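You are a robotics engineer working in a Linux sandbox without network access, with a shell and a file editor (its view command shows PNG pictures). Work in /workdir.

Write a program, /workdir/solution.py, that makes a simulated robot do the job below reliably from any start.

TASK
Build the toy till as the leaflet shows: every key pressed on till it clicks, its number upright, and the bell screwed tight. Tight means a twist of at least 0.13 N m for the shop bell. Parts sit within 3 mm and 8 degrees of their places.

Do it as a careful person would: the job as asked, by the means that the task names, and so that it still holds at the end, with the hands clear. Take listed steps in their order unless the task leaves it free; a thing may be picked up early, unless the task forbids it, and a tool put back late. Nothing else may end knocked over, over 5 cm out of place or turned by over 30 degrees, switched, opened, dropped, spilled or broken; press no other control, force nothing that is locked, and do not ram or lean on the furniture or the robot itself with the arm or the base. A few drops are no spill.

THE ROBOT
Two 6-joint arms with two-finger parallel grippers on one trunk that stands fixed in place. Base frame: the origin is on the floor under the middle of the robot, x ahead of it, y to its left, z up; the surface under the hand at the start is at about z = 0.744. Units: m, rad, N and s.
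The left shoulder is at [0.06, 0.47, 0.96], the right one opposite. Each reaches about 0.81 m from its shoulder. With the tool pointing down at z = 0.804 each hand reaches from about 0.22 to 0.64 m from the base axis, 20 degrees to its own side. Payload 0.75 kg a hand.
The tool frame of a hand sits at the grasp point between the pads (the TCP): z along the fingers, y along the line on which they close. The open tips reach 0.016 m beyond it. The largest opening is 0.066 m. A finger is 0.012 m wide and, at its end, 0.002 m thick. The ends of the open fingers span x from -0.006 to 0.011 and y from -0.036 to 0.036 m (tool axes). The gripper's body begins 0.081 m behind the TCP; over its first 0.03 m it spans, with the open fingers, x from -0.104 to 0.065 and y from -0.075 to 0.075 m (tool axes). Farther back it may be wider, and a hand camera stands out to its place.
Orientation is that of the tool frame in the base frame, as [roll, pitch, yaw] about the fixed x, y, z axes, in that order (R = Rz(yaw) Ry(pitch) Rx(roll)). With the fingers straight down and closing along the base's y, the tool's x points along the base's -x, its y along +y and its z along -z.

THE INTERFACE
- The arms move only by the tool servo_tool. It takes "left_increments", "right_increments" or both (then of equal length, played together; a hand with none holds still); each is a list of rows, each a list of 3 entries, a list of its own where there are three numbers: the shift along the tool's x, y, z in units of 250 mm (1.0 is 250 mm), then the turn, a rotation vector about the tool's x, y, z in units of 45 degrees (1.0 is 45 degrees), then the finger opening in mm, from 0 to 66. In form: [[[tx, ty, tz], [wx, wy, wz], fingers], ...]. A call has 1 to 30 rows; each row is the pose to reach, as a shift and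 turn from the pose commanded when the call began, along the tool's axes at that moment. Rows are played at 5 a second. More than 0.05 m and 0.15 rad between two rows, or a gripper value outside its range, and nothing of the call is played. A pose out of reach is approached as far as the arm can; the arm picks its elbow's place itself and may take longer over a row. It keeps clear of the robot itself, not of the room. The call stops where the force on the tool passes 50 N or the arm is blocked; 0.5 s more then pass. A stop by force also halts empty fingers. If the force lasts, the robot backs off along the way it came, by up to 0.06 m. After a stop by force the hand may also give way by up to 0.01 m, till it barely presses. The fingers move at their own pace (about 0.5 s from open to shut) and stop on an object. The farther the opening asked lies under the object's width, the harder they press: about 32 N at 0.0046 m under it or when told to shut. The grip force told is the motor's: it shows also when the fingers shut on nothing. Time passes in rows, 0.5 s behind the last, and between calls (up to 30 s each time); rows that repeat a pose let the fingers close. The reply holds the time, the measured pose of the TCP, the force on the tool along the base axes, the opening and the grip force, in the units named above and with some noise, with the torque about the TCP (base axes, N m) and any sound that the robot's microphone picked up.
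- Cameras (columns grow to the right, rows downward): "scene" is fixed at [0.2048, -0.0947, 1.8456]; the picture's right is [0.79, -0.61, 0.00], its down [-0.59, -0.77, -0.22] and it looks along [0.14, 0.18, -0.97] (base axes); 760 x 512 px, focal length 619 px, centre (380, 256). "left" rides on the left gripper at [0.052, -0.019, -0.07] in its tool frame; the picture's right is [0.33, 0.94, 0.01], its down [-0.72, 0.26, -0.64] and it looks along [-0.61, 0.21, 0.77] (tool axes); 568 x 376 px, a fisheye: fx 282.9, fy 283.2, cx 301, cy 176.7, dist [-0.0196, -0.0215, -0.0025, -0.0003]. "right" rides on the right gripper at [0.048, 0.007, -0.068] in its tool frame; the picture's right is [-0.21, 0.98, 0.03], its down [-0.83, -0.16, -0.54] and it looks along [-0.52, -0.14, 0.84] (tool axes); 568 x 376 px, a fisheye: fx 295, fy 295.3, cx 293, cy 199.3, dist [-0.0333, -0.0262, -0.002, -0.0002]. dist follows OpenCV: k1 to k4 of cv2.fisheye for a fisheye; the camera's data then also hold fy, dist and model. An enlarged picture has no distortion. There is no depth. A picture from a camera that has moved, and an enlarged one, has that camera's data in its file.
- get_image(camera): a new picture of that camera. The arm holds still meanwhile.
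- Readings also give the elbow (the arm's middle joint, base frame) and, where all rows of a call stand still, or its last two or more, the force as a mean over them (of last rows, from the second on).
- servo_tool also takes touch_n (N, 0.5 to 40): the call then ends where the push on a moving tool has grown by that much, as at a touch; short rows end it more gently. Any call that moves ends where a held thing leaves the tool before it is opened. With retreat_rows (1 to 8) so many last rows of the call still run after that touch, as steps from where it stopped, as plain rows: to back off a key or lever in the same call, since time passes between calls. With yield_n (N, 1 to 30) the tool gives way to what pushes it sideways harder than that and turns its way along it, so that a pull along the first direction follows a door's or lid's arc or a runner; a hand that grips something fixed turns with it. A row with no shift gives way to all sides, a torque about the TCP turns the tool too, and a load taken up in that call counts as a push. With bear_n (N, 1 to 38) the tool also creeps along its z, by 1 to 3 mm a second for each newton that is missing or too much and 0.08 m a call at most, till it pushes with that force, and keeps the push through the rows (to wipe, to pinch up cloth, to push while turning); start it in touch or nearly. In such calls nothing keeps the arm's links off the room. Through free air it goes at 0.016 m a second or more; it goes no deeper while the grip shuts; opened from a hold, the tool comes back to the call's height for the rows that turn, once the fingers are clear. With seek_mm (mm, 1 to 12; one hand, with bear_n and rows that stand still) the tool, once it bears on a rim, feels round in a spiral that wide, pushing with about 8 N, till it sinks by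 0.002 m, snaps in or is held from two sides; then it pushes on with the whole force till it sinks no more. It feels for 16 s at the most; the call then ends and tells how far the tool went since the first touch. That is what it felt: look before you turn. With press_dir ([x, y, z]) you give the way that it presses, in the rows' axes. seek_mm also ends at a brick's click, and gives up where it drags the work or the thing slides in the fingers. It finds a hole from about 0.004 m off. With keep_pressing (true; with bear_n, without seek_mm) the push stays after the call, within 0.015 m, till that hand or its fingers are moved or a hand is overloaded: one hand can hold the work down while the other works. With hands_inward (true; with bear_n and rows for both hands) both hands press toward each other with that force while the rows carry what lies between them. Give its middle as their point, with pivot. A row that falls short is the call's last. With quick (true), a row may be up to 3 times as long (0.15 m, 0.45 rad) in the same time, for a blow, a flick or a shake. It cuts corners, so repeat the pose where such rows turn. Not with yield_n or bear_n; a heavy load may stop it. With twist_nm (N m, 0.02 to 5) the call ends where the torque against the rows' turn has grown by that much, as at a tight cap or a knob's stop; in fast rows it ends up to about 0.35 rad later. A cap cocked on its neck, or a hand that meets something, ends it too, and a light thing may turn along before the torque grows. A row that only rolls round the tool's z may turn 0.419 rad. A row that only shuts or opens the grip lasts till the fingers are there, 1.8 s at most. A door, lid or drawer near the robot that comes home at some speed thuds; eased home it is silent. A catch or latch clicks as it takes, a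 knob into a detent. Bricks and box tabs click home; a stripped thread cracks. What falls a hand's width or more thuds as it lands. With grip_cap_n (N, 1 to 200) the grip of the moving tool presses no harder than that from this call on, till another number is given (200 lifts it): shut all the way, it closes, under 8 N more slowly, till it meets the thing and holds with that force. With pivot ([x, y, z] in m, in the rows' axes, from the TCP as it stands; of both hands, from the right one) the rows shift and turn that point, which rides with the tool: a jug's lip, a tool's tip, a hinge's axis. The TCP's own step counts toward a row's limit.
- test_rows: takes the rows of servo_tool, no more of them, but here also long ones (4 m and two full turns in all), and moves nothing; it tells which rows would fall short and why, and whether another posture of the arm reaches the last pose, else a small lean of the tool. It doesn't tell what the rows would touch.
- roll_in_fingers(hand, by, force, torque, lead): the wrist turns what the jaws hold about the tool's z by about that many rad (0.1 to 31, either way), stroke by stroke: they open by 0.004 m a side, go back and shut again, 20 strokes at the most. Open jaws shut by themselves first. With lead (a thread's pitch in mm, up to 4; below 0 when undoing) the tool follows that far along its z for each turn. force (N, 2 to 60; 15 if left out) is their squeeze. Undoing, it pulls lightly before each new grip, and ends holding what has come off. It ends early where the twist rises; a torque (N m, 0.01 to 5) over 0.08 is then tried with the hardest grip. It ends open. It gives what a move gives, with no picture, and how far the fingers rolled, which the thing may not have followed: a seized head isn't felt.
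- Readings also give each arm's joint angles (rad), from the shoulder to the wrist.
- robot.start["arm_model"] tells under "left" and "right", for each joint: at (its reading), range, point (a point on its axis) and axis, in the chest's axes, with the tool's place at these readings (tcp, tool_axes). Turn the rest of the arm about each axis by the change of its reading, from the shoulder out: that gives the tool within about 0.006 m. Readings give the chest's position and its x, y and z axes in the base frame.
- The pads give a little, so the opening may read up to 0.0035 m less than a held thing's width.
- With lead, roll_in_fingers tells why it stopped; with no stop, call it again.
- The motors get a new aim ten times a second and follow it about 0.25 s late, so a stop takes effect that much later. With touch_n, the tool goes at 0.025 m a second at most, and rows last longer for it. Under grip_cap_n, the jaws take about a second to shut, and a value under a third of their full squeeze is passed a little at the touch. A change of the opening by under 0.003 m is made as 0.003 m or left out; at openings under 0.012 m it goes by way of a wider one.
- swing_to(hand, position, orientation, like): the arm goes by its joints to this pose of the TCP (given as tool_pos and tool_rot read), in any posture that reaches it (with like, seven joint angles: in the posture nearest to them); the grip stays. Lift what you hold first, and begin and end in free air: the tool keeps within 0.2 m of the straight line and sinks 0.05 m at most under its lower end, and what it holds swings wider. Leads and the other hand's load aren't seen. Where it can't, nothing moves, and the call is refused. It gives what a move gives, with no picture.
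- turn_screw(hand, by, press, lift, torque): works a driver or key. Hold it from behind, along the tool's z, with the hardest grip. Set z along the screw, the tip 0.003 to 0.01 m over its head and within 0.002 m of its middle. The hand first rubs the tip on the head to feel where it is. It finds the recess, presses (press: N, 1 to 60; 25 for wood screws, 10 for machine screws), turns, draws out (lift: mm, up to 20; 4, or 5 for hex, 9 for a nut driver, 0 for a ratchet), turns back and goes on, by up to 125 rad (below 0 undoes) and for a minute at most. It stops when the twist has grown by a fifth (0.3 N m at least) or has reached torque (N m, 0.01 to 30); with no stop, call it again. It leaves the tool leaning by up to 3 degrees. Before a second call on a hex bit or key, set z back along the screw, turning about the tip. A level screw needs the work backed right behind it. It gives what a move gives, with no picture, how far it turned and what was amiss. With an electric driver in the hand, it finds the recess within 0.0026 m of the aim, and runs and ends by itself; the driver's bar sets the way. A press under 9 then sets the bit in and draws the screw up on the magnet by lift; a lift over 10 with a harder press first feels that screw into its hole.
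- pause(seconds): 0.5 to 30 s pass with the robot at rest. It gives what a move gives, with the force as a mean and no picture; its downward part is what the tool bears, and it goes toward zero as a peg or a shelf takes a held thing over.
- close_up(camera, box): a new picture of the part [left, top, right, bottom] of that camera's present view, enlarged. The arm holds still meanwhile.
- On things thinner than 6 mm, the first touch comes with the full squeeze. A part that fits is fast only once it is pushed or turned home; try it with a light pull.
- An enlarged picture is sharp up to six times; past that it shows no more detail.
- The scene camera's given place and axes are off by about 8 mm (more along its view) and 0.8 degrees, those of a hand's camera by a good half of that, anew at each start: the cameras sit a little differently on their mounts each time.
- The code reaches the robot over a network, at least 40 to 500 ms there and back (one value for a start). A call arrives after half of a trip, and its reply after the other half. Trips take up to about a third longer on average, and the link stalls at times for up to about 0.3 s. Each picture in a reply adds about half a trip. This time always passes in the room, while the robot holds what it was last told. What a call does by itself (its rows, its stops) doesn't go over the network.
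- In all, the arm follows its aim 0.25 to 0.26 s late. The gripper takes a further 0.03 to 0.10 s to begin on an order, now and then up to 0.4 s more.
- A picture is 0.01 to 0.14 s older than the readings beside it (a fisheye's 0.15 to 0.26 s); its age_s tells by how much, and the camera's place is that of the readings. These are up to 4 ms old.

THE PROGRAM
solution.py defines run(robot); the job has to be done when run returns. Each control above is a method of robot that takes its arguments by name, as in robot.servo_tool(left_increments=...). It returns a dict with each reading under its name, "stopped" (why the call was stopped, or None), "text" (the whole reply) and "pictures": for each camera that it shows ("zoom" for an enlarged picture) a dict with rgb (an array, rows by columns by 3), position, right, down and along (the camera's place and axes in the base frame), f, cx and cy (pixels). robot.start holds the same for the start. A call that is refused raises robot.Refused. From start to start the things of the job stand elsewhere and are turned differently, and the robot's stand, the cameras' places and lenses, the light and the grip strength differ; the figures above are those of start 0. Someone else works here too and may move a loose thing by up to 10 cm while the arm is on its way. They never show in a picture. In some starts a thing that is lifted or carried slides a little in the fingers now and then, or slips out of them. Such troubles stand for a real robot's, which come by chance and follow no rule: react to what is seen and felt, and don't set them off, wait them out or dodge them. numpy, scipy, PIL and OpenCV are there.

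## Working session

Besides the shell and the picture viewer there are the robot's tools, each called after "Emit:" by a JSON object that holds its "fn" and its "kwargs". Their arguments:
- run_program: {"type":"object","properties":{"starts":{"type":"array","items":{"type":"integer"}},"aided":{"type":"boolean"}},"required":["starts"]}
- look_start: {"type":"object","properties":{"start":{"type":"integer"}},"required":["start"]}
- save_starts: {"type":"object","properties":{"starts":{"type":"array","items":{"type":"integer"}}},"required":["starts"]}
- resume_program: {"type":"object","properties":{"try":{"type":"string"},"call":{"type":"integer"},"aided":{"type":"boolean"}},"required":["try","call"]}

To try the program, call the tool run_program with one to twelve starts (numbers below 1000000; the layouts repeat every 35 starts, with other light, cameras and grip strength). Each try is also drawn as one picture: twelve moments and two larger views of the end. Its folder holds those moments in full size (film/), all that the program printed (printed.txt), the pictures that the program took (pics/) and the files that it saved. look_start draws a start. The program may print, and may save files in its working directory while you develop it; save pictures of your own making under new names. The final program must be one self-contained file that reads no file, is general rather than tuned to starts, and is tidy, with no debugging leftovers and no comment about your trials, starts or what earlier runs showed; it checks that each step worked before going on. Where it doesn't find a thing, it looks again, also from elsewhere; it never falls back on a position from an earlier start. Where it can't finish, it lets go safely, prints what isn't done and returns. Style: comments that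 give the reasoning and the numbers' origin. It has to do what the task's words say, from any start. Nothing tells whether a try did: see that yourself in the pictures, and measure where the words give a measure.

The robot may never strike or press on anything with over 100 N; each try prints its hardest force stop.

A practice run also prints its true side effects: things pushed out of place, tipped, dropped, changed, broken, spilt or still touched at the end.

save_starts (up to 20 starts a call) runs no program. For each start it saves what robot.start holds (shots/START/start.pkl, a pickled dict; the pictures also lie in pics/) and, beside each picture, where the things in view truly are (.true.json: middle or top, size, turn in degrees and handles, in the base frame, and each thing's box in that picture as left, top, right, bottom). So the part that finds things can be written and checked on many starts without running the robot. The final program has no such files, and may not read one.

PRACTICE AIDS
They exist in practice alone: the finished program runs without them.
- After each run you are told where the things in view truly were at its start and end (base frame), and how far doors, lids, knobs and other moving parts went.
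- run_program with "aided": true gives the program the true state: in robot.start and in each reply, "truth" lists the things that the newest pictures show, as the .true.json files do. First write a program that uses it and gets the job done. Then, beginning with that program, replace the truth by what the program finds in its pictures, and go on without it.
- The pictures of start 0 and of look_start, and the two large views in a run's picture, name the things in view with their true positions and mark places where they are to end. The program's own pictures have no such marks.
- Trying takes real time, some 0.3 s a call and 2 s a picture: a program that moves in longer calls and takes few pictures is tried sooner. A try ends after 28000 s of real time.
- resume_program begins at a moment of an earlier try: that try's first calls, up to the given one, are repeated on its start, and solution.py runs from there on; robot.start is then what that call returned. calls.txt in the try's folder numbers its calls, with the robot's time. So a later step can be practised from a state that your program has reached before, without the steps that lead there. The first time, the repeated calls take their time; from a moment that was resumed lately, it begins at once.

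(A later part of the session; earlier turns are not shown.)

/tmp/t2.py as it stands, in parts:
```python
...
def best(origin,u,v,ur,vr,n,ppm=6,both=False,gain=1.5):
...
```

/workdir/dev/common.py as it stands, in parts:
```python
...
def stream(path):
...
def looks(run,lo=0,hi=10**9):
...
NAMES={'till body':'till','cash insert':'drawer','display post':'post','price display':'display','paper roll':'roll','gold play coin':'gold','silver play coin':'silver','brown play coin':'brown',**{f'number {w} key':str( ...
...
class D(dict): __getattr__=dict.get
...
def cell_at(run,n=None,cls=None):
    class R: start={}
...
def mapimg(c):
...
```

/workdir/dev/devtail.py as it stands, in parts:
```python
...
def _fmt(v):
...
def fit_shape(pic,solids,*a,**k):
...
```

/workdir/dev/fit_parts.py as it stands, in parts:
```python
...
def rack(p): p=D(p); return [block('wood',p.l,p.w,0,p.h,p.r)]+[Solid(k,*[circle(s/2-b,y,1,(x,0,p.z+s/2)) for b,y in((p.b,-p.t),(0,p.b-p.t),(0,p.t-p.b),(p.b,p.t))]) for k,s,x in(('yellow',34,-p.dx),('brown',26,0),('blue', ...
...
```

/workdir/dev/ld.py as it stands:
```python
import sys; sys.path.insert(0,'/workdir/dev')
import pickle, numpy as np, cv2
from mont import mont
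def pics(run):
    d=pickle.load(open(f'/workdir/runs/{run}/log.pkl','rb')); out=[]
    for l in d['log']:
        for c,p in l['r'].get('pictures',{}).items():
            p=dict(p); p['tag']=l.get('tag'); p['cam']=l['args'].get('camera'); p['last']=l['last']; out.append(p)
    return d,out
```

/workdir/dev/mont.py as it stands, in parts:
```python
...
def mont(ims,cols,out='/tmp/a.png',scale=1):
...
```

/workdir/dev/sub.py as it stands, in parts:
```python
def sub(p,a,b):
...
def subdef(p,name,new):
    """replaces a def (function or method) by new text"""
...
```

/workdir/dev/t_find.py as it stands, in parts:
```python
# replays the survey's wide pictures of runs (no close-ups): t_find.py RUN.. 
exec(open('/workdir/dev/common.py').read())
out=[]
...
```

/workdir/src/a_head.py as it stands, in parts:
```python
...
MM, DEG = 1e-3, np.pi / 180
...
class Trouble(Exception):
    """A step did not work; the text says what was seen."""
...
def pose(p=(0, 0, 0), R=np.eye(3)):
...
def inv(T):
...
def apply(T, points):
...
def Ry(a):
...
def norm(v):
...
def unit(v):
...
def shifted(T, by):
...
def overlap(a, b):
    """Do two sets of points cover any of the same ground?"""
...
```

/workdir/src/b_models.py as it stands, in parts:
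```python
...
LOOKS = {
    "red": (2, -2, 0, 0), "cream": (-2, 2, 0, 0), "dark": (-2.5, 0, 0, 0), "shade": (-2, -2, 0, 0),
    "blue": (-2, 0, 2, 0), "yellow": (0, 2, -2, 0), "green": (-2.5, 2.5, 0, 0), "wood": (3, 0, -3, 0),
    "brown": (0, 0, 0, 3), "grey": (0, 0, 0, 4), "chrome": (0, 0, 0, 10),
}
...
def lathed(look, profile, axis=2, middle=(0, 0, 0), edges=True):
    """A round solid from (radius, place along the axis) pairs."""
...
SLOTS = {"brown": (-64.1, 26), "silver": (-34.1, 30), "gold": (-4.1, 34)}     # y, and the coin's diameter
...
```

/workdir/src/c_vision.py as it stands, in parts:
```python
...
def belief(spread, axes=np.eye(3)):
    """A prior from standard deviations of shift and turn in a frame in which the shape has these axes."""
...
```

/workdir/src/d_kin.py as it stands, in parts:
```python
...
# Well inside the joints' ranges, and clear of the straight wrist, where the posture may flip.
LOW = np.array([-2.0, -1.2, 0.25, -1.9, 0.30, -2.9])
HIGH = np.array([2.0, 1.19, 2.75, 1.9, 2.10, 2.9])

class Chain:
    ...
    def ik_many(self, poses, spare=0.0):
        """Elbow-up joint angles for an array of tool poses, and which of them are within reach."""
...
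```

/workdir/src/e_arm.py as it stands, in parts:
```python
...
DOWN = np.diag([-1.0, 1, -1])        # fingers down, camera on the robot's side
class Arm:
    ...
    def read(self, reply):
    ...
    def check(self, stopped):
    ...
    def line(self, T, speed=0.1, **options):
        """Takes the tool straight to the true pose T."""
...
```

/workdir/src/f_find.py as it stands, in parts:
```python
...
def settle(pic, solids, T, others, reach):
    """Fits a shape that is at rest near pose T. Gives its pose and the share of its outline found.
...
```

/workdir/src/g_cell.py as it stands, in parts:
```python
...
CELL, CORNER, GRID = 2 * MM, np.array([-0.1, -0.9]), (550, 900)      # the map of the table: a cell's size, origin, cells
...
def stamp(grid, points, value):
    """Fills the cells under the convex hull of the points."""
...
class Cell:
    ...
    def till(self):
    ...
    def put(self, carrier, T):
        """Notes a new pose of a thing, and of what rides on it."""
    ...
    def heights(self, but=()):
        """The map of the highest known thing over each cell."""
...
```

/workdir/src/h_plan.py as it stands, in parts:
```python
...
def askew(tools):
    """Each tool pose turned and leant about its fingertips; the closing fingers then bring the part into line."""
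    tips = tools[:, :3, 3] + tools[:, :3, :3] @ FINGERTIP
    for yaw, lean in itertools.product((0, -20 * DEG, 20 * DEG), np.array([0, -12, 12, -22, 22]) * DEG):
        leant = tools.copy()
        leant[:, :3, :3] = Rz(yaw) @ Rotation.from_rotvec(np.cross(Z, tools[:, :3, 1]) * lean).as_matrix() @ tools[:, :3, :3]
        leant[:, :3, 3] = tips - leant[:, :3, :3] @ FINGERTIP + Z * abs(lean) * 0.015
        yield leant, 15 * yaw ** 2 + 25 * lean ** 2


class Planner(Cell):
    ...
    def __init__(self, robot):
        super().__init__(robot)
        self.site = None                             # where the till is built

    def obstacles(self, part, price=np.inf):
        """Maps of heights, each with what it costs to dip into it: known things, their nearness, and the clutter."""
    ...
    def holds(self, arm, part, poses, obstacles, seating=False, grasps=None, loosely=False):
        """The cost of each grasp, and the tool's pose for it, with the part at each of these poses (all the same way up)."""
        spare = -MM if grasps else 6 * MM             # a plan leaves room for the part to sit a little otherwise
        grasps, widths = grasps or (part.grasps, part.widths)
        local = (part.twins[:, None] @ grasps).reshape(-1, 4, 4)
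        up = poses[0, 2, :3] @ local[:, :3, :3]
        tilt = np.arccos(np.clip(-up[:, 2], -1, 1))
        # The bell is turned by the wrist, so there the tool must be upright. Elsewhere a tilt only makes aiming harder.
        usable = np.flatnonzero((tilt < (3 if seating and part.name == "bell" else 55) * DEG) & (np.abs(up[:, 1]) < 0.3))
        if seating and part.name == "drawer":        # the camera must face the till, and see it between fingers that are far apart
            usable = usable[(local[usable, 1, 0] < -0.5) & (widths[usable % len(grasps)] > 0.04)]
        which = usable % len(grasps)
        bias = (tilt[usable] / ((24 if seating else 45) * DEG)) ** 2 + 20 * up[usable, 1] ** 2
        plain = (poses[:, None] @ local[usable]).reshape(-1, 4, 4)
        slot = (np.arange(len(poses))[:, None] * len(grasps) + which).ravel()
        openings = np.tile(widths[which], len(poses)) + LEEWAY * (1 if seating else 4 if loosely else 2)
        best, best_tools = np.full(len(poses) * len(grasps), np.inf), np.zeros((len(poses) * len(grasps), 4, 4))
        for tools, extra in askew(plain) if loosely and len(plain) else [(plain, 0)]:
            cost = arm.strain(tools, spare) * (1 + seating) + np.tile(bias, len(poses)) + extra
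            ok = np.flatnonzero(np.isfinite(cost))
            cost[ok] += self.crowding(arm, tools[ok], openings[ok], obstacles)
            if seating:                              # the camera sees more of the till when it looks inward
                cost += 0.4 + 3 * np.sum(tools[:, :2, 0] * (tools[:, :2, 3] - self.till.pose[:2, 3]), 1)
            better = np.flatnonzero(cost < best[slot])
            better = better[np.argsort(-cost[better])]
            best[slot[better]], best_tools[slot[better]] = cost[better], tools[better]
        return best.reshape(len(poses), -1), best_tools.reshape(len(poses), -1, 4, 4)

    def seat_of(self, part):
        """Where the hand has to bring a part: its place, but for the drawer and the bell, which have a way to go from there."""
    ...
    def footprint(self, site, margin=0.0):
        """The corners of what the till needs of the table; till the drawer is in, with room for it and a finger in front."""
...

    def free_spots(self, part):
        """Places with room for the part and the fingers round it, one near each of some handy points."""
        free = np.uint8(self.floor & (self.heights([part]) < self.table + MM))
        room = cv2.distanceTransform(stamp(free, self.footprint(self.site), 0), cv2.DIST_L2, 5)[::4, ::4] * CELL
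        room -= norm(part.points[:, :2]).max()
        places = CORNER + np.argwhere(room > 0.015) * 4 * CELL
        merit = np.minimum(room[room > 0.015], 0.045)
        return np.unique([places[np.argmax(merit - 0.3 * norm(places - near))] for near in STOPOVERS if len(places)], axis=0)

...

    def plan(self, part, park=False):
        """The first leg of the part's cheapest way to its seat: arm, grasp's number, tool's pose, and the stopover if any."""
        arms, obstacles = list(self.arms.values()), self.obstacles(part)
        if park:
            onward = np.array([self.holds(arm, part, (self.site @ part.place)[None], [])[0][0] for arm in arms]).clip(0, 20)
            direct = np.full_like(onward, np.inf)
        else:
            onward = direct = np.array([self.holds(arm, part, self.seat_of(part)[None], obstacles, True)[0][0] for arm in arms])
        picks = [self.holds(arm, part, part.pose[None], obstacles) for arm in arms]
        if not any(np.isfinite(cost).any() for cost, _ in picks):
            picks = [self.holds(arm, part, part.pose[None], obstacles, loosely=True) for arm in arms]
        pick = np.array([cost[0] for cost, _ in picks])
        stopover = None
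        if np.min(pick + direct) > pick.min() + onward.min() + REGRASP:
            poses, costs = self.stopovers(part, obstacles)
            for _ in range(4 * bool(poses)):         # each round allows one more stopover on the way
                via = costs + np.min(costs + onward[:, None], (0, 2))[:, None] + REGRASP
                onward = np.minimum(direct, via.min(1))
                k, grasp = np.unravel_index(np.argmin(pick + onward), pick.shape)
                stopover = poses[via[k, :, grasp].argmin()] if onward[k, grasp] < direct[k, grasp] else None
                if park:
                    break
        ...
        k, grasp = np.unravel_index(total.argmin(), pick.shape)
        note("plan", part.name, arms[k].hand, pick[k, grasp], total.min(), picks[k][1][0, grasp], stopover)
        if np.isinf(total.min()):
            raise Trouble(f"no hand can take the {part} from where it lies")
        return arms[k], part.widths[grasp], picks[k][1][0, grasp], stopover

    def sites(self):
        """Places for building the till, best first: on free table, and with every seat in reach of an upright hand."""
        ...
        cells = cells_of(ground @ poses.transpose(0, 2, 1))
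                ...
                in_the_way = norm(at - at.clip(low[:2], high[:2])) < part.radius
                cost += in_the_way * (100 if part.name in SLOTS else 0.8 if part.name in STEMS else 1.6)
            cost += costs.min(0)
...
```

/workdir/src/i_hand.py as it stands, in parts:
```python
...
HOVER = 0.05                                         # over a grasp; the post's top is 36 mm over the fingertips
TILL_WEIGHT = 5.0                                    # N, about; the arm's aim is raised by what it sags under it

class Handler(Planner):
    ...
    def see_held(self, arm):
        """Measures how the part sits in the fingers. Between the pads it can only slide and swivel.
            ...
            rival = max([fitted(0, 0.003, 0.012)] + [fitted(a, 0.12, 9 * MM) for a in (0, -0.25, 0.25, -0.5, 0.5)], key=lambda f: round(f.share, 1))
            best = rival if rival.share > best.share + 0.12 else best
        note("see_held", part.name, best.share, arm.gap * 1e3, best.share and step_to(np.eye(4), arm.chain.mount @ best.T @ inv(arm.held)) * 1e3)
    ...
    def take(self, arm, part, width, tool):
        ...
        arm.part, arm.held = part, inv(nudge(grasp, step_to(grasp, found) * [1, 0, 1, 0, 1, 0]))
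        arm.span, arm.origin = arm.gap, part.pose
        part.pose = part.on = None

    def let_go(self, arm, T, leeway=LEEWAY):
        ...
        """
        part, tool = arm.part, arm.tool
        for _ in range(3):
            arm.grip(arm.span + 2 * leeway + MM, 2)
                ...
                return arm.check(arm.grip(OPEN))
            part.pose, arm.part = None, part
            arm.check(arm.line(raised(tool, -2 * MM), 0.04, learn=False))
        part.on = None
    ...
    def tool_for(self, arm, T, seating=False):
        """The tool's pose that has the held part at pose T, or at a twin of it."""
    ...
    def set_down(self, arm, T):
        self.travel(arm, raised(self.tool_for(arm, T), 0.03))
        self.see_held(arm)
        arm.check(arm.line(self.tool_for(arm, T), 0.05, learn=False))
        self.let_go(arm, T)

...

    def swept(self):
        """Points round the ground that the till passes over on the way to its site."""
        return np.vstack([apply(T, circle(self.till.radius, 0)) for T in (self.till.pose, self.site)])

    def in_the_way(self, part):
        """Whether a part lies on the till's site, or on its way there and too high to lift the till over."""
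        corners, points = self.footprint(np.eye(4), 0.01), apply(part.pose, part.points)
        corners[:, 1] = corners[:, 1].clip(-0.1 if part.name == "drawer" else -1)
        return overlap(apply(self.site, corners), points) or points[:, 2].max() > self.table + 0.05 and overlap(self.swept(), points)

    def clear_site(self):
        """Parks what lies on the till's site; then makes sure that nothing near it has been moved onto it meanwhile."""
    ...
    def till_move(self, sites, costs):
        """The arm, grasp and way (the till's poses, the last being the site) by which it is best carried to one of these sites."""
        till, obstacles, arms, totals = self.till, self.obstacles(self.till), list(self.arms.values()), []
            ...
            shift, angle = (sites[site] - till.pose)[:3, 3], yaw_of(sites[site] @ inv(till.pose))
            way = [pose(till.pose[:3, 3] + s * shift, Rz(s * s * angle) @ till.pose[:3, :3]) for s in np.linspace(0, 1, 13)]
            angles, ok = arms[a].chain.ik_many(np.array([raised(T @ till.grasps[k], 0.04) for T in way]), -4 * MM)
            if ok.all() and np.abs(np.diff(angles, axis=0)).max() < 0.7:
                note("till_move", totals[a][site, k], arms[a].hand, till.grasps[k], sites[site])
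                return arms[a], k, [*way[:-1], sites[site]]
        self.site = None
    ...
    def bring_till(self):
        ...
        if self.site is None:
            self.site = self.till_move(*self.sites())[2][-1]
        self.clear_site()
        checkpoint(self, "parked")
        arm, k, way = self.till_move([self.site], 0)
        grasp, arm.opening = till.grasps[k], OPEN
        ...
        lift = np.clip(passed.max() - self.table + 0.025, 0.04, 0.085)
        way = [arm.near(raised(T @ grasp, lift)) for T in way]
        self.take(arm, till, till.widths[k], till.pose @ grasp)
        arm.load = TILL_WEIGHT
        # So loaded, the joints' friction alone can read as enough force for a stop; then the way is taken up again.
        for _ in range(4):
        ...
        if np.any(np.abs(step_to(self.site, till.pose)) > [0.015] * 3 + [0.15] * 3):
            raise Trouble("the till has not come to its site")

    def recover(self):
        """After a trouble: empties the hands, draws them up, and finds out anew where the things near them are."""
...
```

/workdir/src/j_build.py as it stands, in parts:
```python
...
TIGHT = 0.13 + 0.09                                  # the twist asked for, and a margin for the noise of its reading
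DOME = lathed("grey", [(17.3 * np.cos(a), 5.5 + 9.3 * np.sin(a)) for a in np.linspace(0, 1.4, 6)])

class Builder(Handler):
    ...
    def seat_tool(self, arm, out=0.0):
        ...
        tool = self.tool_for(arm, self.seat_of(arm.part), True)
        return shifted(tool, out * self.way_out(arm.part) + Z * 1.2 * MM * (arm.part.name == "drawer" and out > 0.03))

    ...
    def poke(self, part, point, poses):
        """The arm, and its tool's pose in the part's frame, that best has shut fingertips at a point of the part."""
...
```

View /tmp/a.png

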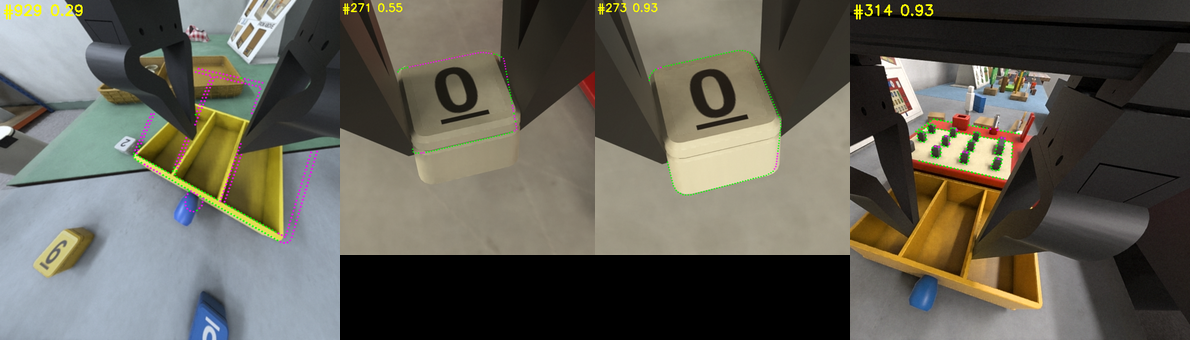

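```bash
cd /workdir && export OMP_NUM_THREADS=1; cat > /tmp/e.py <<'E'
exec(open('/workdir/dev/sub.py').read())
sub('h_plan','''(widths[usable % len(grasps)] > 0.04)]''','''(np.abs(widths[usable % len(grasps)] - 0.02) > 0.02)]''')
sub('h_plan','''        if seating and part.name == "drawer":        # the camera must face the till, and see it between fingers that are far apart
            usable = usable[(local[usable, 1, 0] < -0.5) & (np.abs(widths[usable % len(grasps)] - 0.02) > 0.02)]''',
'''        if seating and part.name == "drawer":        # the camera must face the till, and see it between fingers that are far apart
            usable = usable[(local[usable, 1, 0] < -0.5) & (widths[usable % len(grasps)] == widths.max())]''')
sub('h_plan','''        picks = [self.holds(arm, part, part.pose[None], obstacles) for arm in arms]
        if not any(np.isfinite(cost).any() for cost, _ in picks):
            picks = [self.holds(arm, part, part.pose[None], obstacles, loosely=True) for arm in arms]
        pick = np.array([cost[0] for cost, _ in picks])
        stopover = None
''','''        (pick, tools), stopover = self.picks(part, obstacles), None
''')
sub('h_plan','''total.min(), picks[k][1][0, grasp], stopover)''','''total.min(), tools[k, grasp], stopover)''')
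sub('h_plan','''part.widths[grasp], picks[k][1][0, grasp], stopover''','''part.widths[grasp], tools[k, grasp], stopover''')
sub('h_plan','''    def plan(self, part, park=False):
        """The first leg of the part's cheapest way to its seat: arm, grasp's number, tool's pose''','''    def picks(self, part, obstacles):
        """For each arm and grasp, the cost of taking the part from where it lies, and the tool's pose."""
        for loosely in (False, True):
            costs, tools = zip(*[self.holds(arm, part, part.pose[None], obstacles, loosely=loosely) for arm in self.arms.values()])
            if np.isfinite(costs).any():
                break
        return np.vstack(costs), np.vstack(tools)

    def movable(self, part):
        """Whether a part can be got out of the way. A coin is better left in its rack."""
        return part.name not in SLOTS and np.isfinite(self.picks(part, self.obstacles(part))[0]).any()

    def plan(self, part, park=False):
        """The first leg of the part's cheapest way to its seat: arm, grip's width, tool's pose''')
sub('h_plan','''(100 if part.name in SLOTS else 0.8''','''(100 if not self.movable(part) else 0.8''')
sub('h_plan','''        self.site = None                             # where the till is built
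''','''        self.site, self.route = None, []             # where the till is built, and its poses on the way there
''')
sub('h_plan','''    def free_spots(self, part):''','''    def swept(self):
        """Points round the ground that the till passes over on the way to its site, with 1 cm to spare."""
        return np.vstack([apply(T, self.till.points * 1.1) for T in self.route])

    def free_spots(self, part):''')
sub('h_plan','''        free = np.uint8(self.floor & (self.heights([part]) < self.table + MM))
''','''        free = stamp(np.uint8(self.floor & (self.heights([part]) < self.table + MM)), self.swept(), 0)
''')
subdef('i_hand','swept','')
subdef('i_hand','in_the_way','''
    def in_the_way(self, part):
        """Whether a part lies on the till's site; or on its way there, unless it can't be moved and the till must go over it."""
        corners, points = self.footprint(np.eye(4), 0.01), apply(part.pose, part.points)
        corners[:, 1] = corners[:, 1].clip(-0.1 if part.name == "drawer" else -1)
        return overlap(apply(self.site, corners), points) or overlap(self.swept(), points) and self.movable(part)
''')
sub('i_hand','''"""The arm, grasp and way (the till's poses, the last being the site) by which it is best carried to one of these sites."""''',
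 '''"""Settles on one of these sites and on the route there. Gives the arm that carries the till, and its grasp's number."""''')
sub('i_hand','''            way = [pose(till''','''            route = [pose(till''')
sub('i_hand','''0.04) for T in way]), -4 * MM)''','''0.04) for T in route]), -4 * MM)''')
sub('i_hand','''                return arms[a], k, [*way[:-1], sites[site]]''','''                self.site, self.route = sites[site], route
                return arms[a], k''')
sub('i_hand','''            self.site = self.till_move(*self.sites())[2][-1]''','''            self.till_move(*self.sites())''')
sub('i_hand','''        arm, k, way = self.till_move''','''        arm, k = self.till_move''')
sub('i_hand','''lift)) for T in way]''','''lift)) for T in self.route]''')
sub('i_hand','''        arm.load = TILL_WEIGHT
''','')
sub('i_hand','''            raise Trouble("the till has not come to its site")
''','''            raise Trouble("the till has not come to its site")
        self.site, self.route = till.pose, [till.pose]
''')
sub('i_hand','''TILL_WEIGHT = 5.0                                    # N, about; the arm's aim is raised by what it sags under it''',
'''WEIGHTS = {"till": 5.0, "drawer": 1.5}               # N, by the arm's sag under them; the other parts weigh next to nothing''')
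sub('i_hand','''        arm.span, arm.origin = arm.gap, part.pose
''','''        arm.span, arm.origin, arm.load = arm.gap, part.pose, WEIGHTS.get(part.name, 0.0)
''')
sub('i_hand','''        part, tool = arm.part, arm.tool
''','''        part, tool, arm.load = arm.part, arm.tool, 0.0
''')
sub('i_hand','''                arm.part = None
''','''                arm.part, arm.load = None, 0.0
''')
sub('i_hand','''        self.see_held(arm)
        arm.check(arm.line(self.tool_for(arm, T), 0.05, learn=False))''','''        self.see_held(arm)
        arm.load = 0.0                               # the table is to bear it
        arm.check(arm.line(self.tool_for(arm, T), 0.05, learn=False))''')
sub('i_hand','''rival.share > best.share + 0.12 else''','''rival.share > max(best.share + 0.12, 0.7) else''')
sub('j_build','''Z * 1.2 * MM * (arm''','''Z * 1.5 * MM * (arm''')
E
python3 /tmp/e.py; cat > /tmp/t.py <<'E'
exec(open('/workdir/dev/common.py').read())
for run in sorted(glob.glob('/workdir/runs/02[59]_*')):
    r=run.split('/')[-1]
    c=cell_at(r)
    t0=time.time(); arm,k=c.till_move(*c.sites()); P=[p for p in c.pieces if p.pose is not None]; msg=[]
    for p in sorted(filter(c.in_the_way,P),key=lambda p:-p.pose[1,3]):
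        try: p.pose=c.plan(p,True)[3]; msg.append(p.name)
        except Trouble as e: msg.append('!'+p.name)
    msg.append('| left'); msg+=[p.name for p in P if c.in_the_way(p)]; msg.append('|')
    passed = np.maximum(c.heights([c.till]), c.clutter)[stamp(np.zeros(GRID, np.uint8), c.swept(), 1) > 0]; msg.append('%.0f|'%(1e3*(passed.max()-c.table)))
    c.put(c.till,c.site); c.route=[c.site]
    for p in P:
        try:
            for i in range(5):
                a,w,tool,stop=c.plan(p)
                if stop is None: break
                p.pose=stop
            if i: msg.append(f'{p.name}+{i}')
        except Trouble as e: msg.append('!'+p.name)
        p.pose=c.seat_of(p)
        if p.name=='drawer': c.poke(p,(0,-82,12),[p.pose,c.till.pose@p.place])
        p.pose=c.till.pose@p.place; p.on=c.till
    print(r[-2:],'%.1fs'%(time.time()-t0),*msg)
E
python3 /tmp/t.py; cp /tmp/t.py dev/t_plan.py
```

```text
10 2.3s 5 0 2 9 3 roll | left | 90| bell+1 !8 6+1 !total
30 1.9s roll | left | 70| !drawer 8+1 5+1 1+1 !total
40 2.7s 1 total 6 0 5 9 display | left | -0| bell+1 post+1
44 2.3s 5 drawer 6 total 0 9 3 bell | left | 0|
50 1.3s 9 8 1 5 | left | -0| !4 display+1
57 1.4s 1 2 6 8 9 | left | -0|
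36 1.9s total 1 9 2 roll bell post | left | 0|
60 1.5s 3 1 2 0 5 4 8 9 | left | 0|
61 2.2s 3 6 total 7 1 0 8 roll | left | 0| bell+1 9+1
63 2.3s 0 total 8 5 2 7 6 3 bell roll | left | 70|
64 1.9s total 5 drawer 3 4 0 9 7 roll 2 | left | -0| !bell
65 1.8s 5 2 7 3 total roll | left | 55| 6+1 1+1
66 1.8s 7 2 9 1 3 | left | -0| drawer+1 total+1
67 1.9s total 2 5 0 1 post | left | 160| 7+1
```

```bash
cd /workdir && export OMP_NUM_THREADS=1; cat > /tmp/t2.py <<'E'
exec(open('/workdir/dev/common.py').read())
rng=np.random.default_rng(1); R={}
for run in sorted(glob.glob('/workdir/runs/02[79]_*')):
    r=run.split('/')[-1]; c=cell_at(r); want={}
    for l in open(run+'/notes.txt'):
        w=l.split()
        if len(w)>4 and w[2] in('see_held','see_again') and w[3] in('0','1','2','3','roll','post') and float(w[4])>0: want[int(w[0][1:])]=(w[2],w[3])
    if not want: continue
    F={}
    for f in stream(run+'/fits.pkl'):
        if f[0] in want and (f[0] not in F or f[2]>=F[f[0]][2]-0.1): F[f[0]]=f
    for d in want:
        p=looks(r,d,d)[0]; kind,name=want[d]; part=c.parts[name]; T=F[d][3]; row=[]
        off=rng.normal(size=3)*2*MM*[1,1,0]
        for wt in (4,7,10):
            LOOKS['grey']=(0,0,0,wt)
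            if kind=='see_again': G,s=settle(p,part.solids,shifted(p.pose@T,off),p.fingers,8*MM); G=inv(p.pose)@G
            else:
                held=shifted(p.mount@T,off[[0,2,1]]*.7); prior=belief([4*MM,.7*MM,2*MM,.005,.003,.02],held)
                ro=fit_shape(p,part.solids,inv(p.mount)@held,prior,4*MM,p.fingers,4*MM/14); f=fit_shape(p,part.solids,ro.T,prior,MM,p.fingers,.2*MM); G,s=f.T,f.share
            row+=[s,1e3*norm(np.cross((G-T)[:3,3],unit(T[:3,3])))]
        R.setdefault(kind,[]).append(row)
        if min(row[::2])<0.7 or max(row[1::2])>0.7: print(r[-6:],d,kind,name,np.round(row,2).tolist())
np.set_printoptions(precision=2)
for k,v in R.items(): print(k,len(v),np.mean(v,0))
E
python3 /tmp/t2.py
```

```text
tart61 260 see_held 0 [0.65, 0.45, 0.77, 0.04, 0.83, 0.27]
tart67 304 see_held 0 [0.66, 0.79, 0.84, 0.46, 0.87, 0.46]
tart61 271 see_held 0 [0.65, 1.47, 0.8, 1.21, 0.83, 1.2]
tart66 478 see_held post [0.48, 7.68, 0.54, 7.53, 0.96, 0.01]
tart67 252 see_again 0 [0.96, 0.0, 0.96, 0.01, 1.0, 0.79]
tart67 257 see_held 0 [0.68, 0.52, 0.82, 0.57, 0.84, 0.57]
see_again 173 [0.99 0.01 1.   0.01 1.   0.03]
see_held 140 [0.94 0.09 0.98 0.1  0.98 0.06]
```

```bash
cd /workdir && export OMP_NUM_THREADS=1; sed -i 's/"grey": (0, 0, 0, 4), "chrome"/"grey": (0, 0, 0, 7), "chrome"/' src/b_models.py; cat > /tmp/t.py <<'E'
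exec(open('/workdir/dev/common.py').read())
ims=[]
for r,names in (('025_start10',['8','total']),('025_start30',['drawer','total']),('025_start50',['4']),('029_start64',['bell']),('029_start67',[]),('029_start65',[])):
    c=cell_at(r); c.till_move(*c.sites()); im=mapimg(c)[20:340,60:600].copy(); cv2.putText(im,r,(5,20),0,.6,(255,255,0)); ims.append(im)
    for n in names:
        p=c.parts[n]; ob=c.obstacles(p)
        print(r,n,_fmt(p.pose),round(p.score,2),[round(norm((p.pose[:3,3]-a.chain.shoulder)[:2]),3) for a in c.arms.values()],c.picks(p,ob)[0].min(1),c.picks(p,[])[0].min(1))
mont(ims,2,scale=1)
E
python3 /tmp/t.py
```

```text
025_start10 8 <660.9 88.7 747.7 y-164.4 t0.2> 0.96 [np.float64(0.712), np.float64(0.82)] [inf inf] [ 4. inf]
025_start10 total <444.0 213.3 744.9 y117.9 t0.4> 0.82 [np.float64(0.462), np.float64(0.784)] [inf inf] [ 0. inf]
025_start30 drawer <483.3 276.2 748.7 y91.0 t0.4> 0.75 [np.float64(0.465), np.float64(0.858)] [ 0. inf] [ 0. inf]
025_start30 total <424.0 110.5 749.9 y95.5 t0.2> 0.87 [np.float64(0.511), np.float64(0.685)] [inf inf] [0.1 inf]
025_start50 4 <732.0 280.0 737.7 y141.1 t0.1> 0.96 [np.float64(0.698), np.float64(1.007)] [inf inf] [1.8 inf]
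029_start64 bell <789.5 -450.0 740.1 y-1.7 t0.0> 0.94 [np.float64(1.174), np.float64(0.73)] [inf inf] [inf inf]
```

View /tmp/a.png

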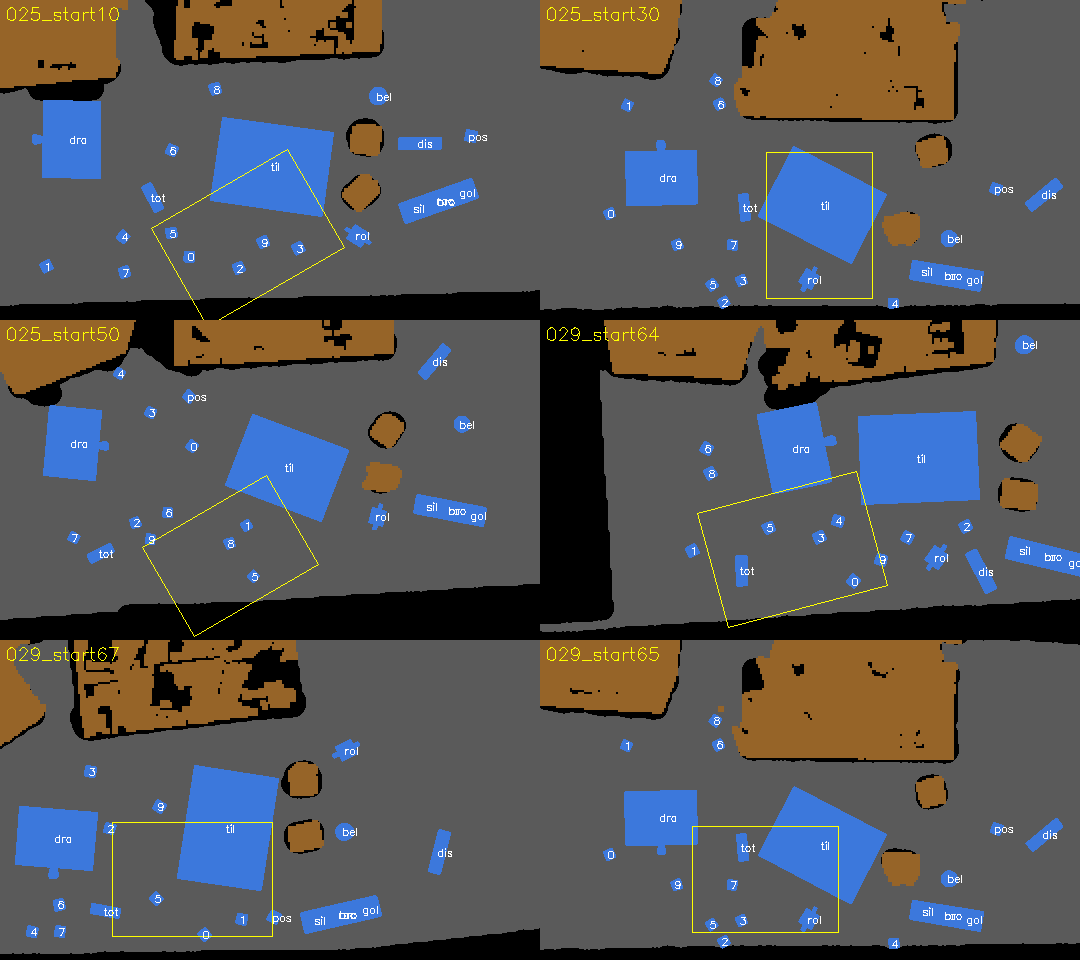

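```bash
cd /workdir && export OMP_NUM_THREADS=1; sed -n 42,62p src/d_kin.py; cat > /tmp/t.py <<'E'
exec(open('/workdir/dev/common.py').read())
R=[]
for s in range(35):
    for t in json.load(open(glob.glob(f'/workdir/shots/{s}/pics/*scene.true.json')[0]))['things']:
        x,y=t['centre'][:2]; R.append((round(float(np.hypot(x-.06,abs(y)-.47)),3),s,NAMES[t['name']]))
print(sorted(R)[::-1][:14],sorted(R)[:5])
c=cell_at('029_start64'); a=c.arms['right']; print(a.chain.upper,a.chain.fore,a.chain.hand,a.chain.crank,a.chain.shoulder.tolist(),a.chain.offsets*1e3)
p=c.parts['bell']
for t in (30,37.5,41,45,52.5,60):
    Rm=Ry(-t*DEG)@DOWN; T=pose(p.pose[:3,3]-Rm[:,2]*0.0128,Rm); q,ok=a.chain.ik_many(T[None],0.006); print(t,(q*100).round(),ok)
E
python3 /tmp/t.py
```

```text
    def ik_many(self, poses, spare=0.0):
        """Elbow-up joint angles for an array of tool poses, and which of them are within reach."""
        w = poses[:, :3, 3] - self.hand * poses[:, :3, 2] - self.shoulder
        a, b, d = self.upper, self.fore, norm(w)
        q0 = np.arctan2(w[:, 1], w[:, 0])
        q1 = (np.arctan2(norm(w[:, :2]), w[:, 2]) - self.crank
              - np.arccos(np.clip((a * a + d * d - b * b) / (2 * a * d), -1, 1)))
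        q2 = np.pi + self.crank - np.arccos(np.clip((a * a + b * b - d * d) / (2 * a * b), -1, 1))
        # The rows of the tool's rotation, taken back through the waist's turn and the forearm's pitch.
        c0, s0, c, s = (f(angle)[:, None] for angle in (q0, q1 + q2) for f in (np.cos, np.sin))
        x, y, z = poses[:, :3, :3].transpose(1, 0, 2)
        x, y = c0 * x + s0 * y, c0 * y - s0 * x
        x, z = c * x - s * z, s * x + c * z
        q = np.c_[q0, q1, q2, np.arctan2(y[:, 2], x[:, 2]), np.arccos(np.clip(z[:, 2], -1, 1)), np.arctan2(z[:, 1], -z[:, 0])]
        return q, (d < a + b - 6 * MM - spare) & np.all((q > LOW + 5 * spare) & (q < HIGH - 5 * spare), 1)

    def ik(self, T, spare=0.0):
        q, ok = self.ik_many(T[None], spare)
        return q[0] if ok[0] else None


[(0.712, 9, 'post'), (0.711, 15, 'post'), (0.711, 10, '8'), (0.709, 28, 'post'), (0.705, 29, 'drawer'), (0.694, 15, 'display'), (0.689, 30, '8'), (0.683, 33, '5'), (0.682, 18, '5'), (0.681, 21, 'till'), (0.68, 5, 'roll'), (0.68, 2, '3'), (0.673, 14, 'till'), (0.669, 17, '5')] [(0.187, 33, '7'), (0.187, 33, '8'), (0.197, 14, '5'), (0.208, 3, 'gold'), (0.211, 3, 'brown')]
0.3058213367311051 0.30003783094803227 0.19965322436665028 0.19589039649961293 [0.0602, -0.47, 0.9601] [ -0.7   5.5  -2.6  -6.8  -2.1 -38.8]
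30 [[  3. 143.  20.  -2.  99.   4.]] [False]
37.5 [[  3. 136.  41.  -3.  72.   5.]] [False]
41 [[  3. 127.  60.  -4.  55.   6.]] [False]
45 [[  3. 123.  74.  -6.  39.   8.]] [False]
52.5 [[  4. 119.  90. -20.  14.  22.]] [False]
60 [[   4.  118.  100. -280.    9.  282.]] [False]
```

```bash
cd /workdir && export OMP_NUM_THREADS=1; sed -n 3,12p src/d_kin.py; python3 - <<'E'
import pickle
s=pickle.load(open('/workdir/shots/0/start.pkl','rb'))
m=s['arm_model']['right']; print([j['range'] for j in m['joints']] if 'joints' in m else m)
E
cat > /tmp/e.py <<'E'
exec(open('/workdir/dev/sub.py').read())
sub('d_kin','-1.9, 0.30, -2.9','-1.9, 0.25, -2.9')
sub('d_kin','2.0, 1.19, 2.75','2.0, 1.235, 2.75')
sub('h_plan','''spare = -MM if grasps else 6 * MM             # a plan''','''spare = -MM if grasps else MM if loosely else 6 * MM            # a plan''')
sub('h_plan','''[0, -12, 12, -22, 22]''','''[0, -3, 3, -12, 12, -22, 22]''')
sub('j_build','DOME = lathed("grey"','DOME = lathed("brown"')
E
python3 /tmp/e.py; sed -i 's/02\[59\]_/02[79]_/' dev/t_plan.py; python3 dev/t_plan.py; grep -h "held drawer" runs/029_*/notes.txt | cut -d' ' -f1 | tr '\n' ' '
```

```text
# ---------------------------------------------------------------- kinematics and calibration

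MOVING = [0, 1, 3, 4, 5, 6]          # the third of the seven joint readings is a fixed dummy
AXIS = [2, 1, 1, 2, 1, 2]            # each joint's axis in its own link's frame
# Well inside the joints' ranges, and clear of the straight wrist, where the posture may flip.
LOW = np.array([-2.0, -1.2, 0.25, -1.9, 0.30, -2.9])
HIGH = np.array([2.0, 1.19, 2.75, 1.9, 2.10, 2.9])


class Chain:
{'at': [0.92485, 0.37943, 0.0, 1.33308, -0.00227, 1.45072, 0.91822], 'range': [[-3.05433, 3.05433], [-1.81514, 1.22173], [0.0, 0.0], [0.03491, 3.10669], [-3.05433, 3.05433], [-1.8326, 2.19911], [-3.05433, 3.05433]], 'point': [[0.06, -0.47, -0.048], [0.06, -0.47, 0.0], [0.06, -0.47, 0.0], [0.1602, -0.3371, 0.2566], [0.2794, -0.179, 0.2283], [0.339, -0.0999, 0.2142], [0.3378, -0.1019, 0.1095]], 'axis': [[0.0, 0.0, 1.0], [-0.7985, 0.6019, 0.0], [0.0, 0.0, 0.0], [-0.7985, 0.6019, 0.0], [0.5959, 0.7905, -0.1413], [-0.7987, 0.6017, -0.0023], [-0.0112, -0.0187, -0.9998]], 'slides': [False, False, False, False, False, False, False], 'tcp': [0.3368, -0.1037, 0.0145], 'tool_axes': [[-0.9999, -0.0061, 0.0105], [-0.0063, 0.9998, -0.0186], [-0.0104, -0.0187, -0.9998]]}
60 1.7s 3 1 2 0 5 4 8 9 | left | -0|
61 2.3s 3 6 total 7 1 0 8 roll | left | 0| bell+1 9+1
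62 2.4s 9 8 5 4 0 7 roll bell | left | 0| 2+1
63 2.3s 0 total 8 5 2 7 6 3 bell roll | left | 70|
64 3.0s total 5 drawer 3 4 0 9 7 roll 2 | left | 0| bell+1
65 2.0s 5 2 7 3 total roll | left | 55| 4+1 6+1 1+1
66 1.7s 7 2 9 1 3 | left | -0| drawer+1
67 1.6s total 2 5 9 0 1 post | left | 160|
36 1.8s total 1 9 2 roll bell post | left | 0|
60 1.5s 3 1 2 0 5 4 8 9 | left | 0|
61 2.2s 3 6 total 7 1 0 8 roll | left | 0| bell+1 9+1
63 2.1s 0 total 8 5 2 7 6 3 bell roll | left | 70|
64 2.5s total 5 drawer 3 4 0 9 7 roll 2 | left | -0| bell+1
65 1.8s 5 2 7 3 total roll | left | 55| 6+1 1+1
66 1.6s 7 2 9 1 3 | left | -0| drawer+1
67 1.4s total 2 5 0 1 post | left | 160|
#368 #368 #371 #378 #381 #387 #390 #396 #399 #404 #407 #413 #416 #422 #425 #428 #356 #356 #359 #365 #368 #371 #339 #339 #343 #351 #354 #357 #227 #232 #341 #341 #347 #356 #359 #367 #370 #373 #307 #307 #310 #315 #318 #324 #327 #333 #336 #342 #345 #348 #915 #917 #929 #929 #945 #945 #949 #955 #958 #961 #337 #337 #340 #346 #349 #354 #357 #360 
```

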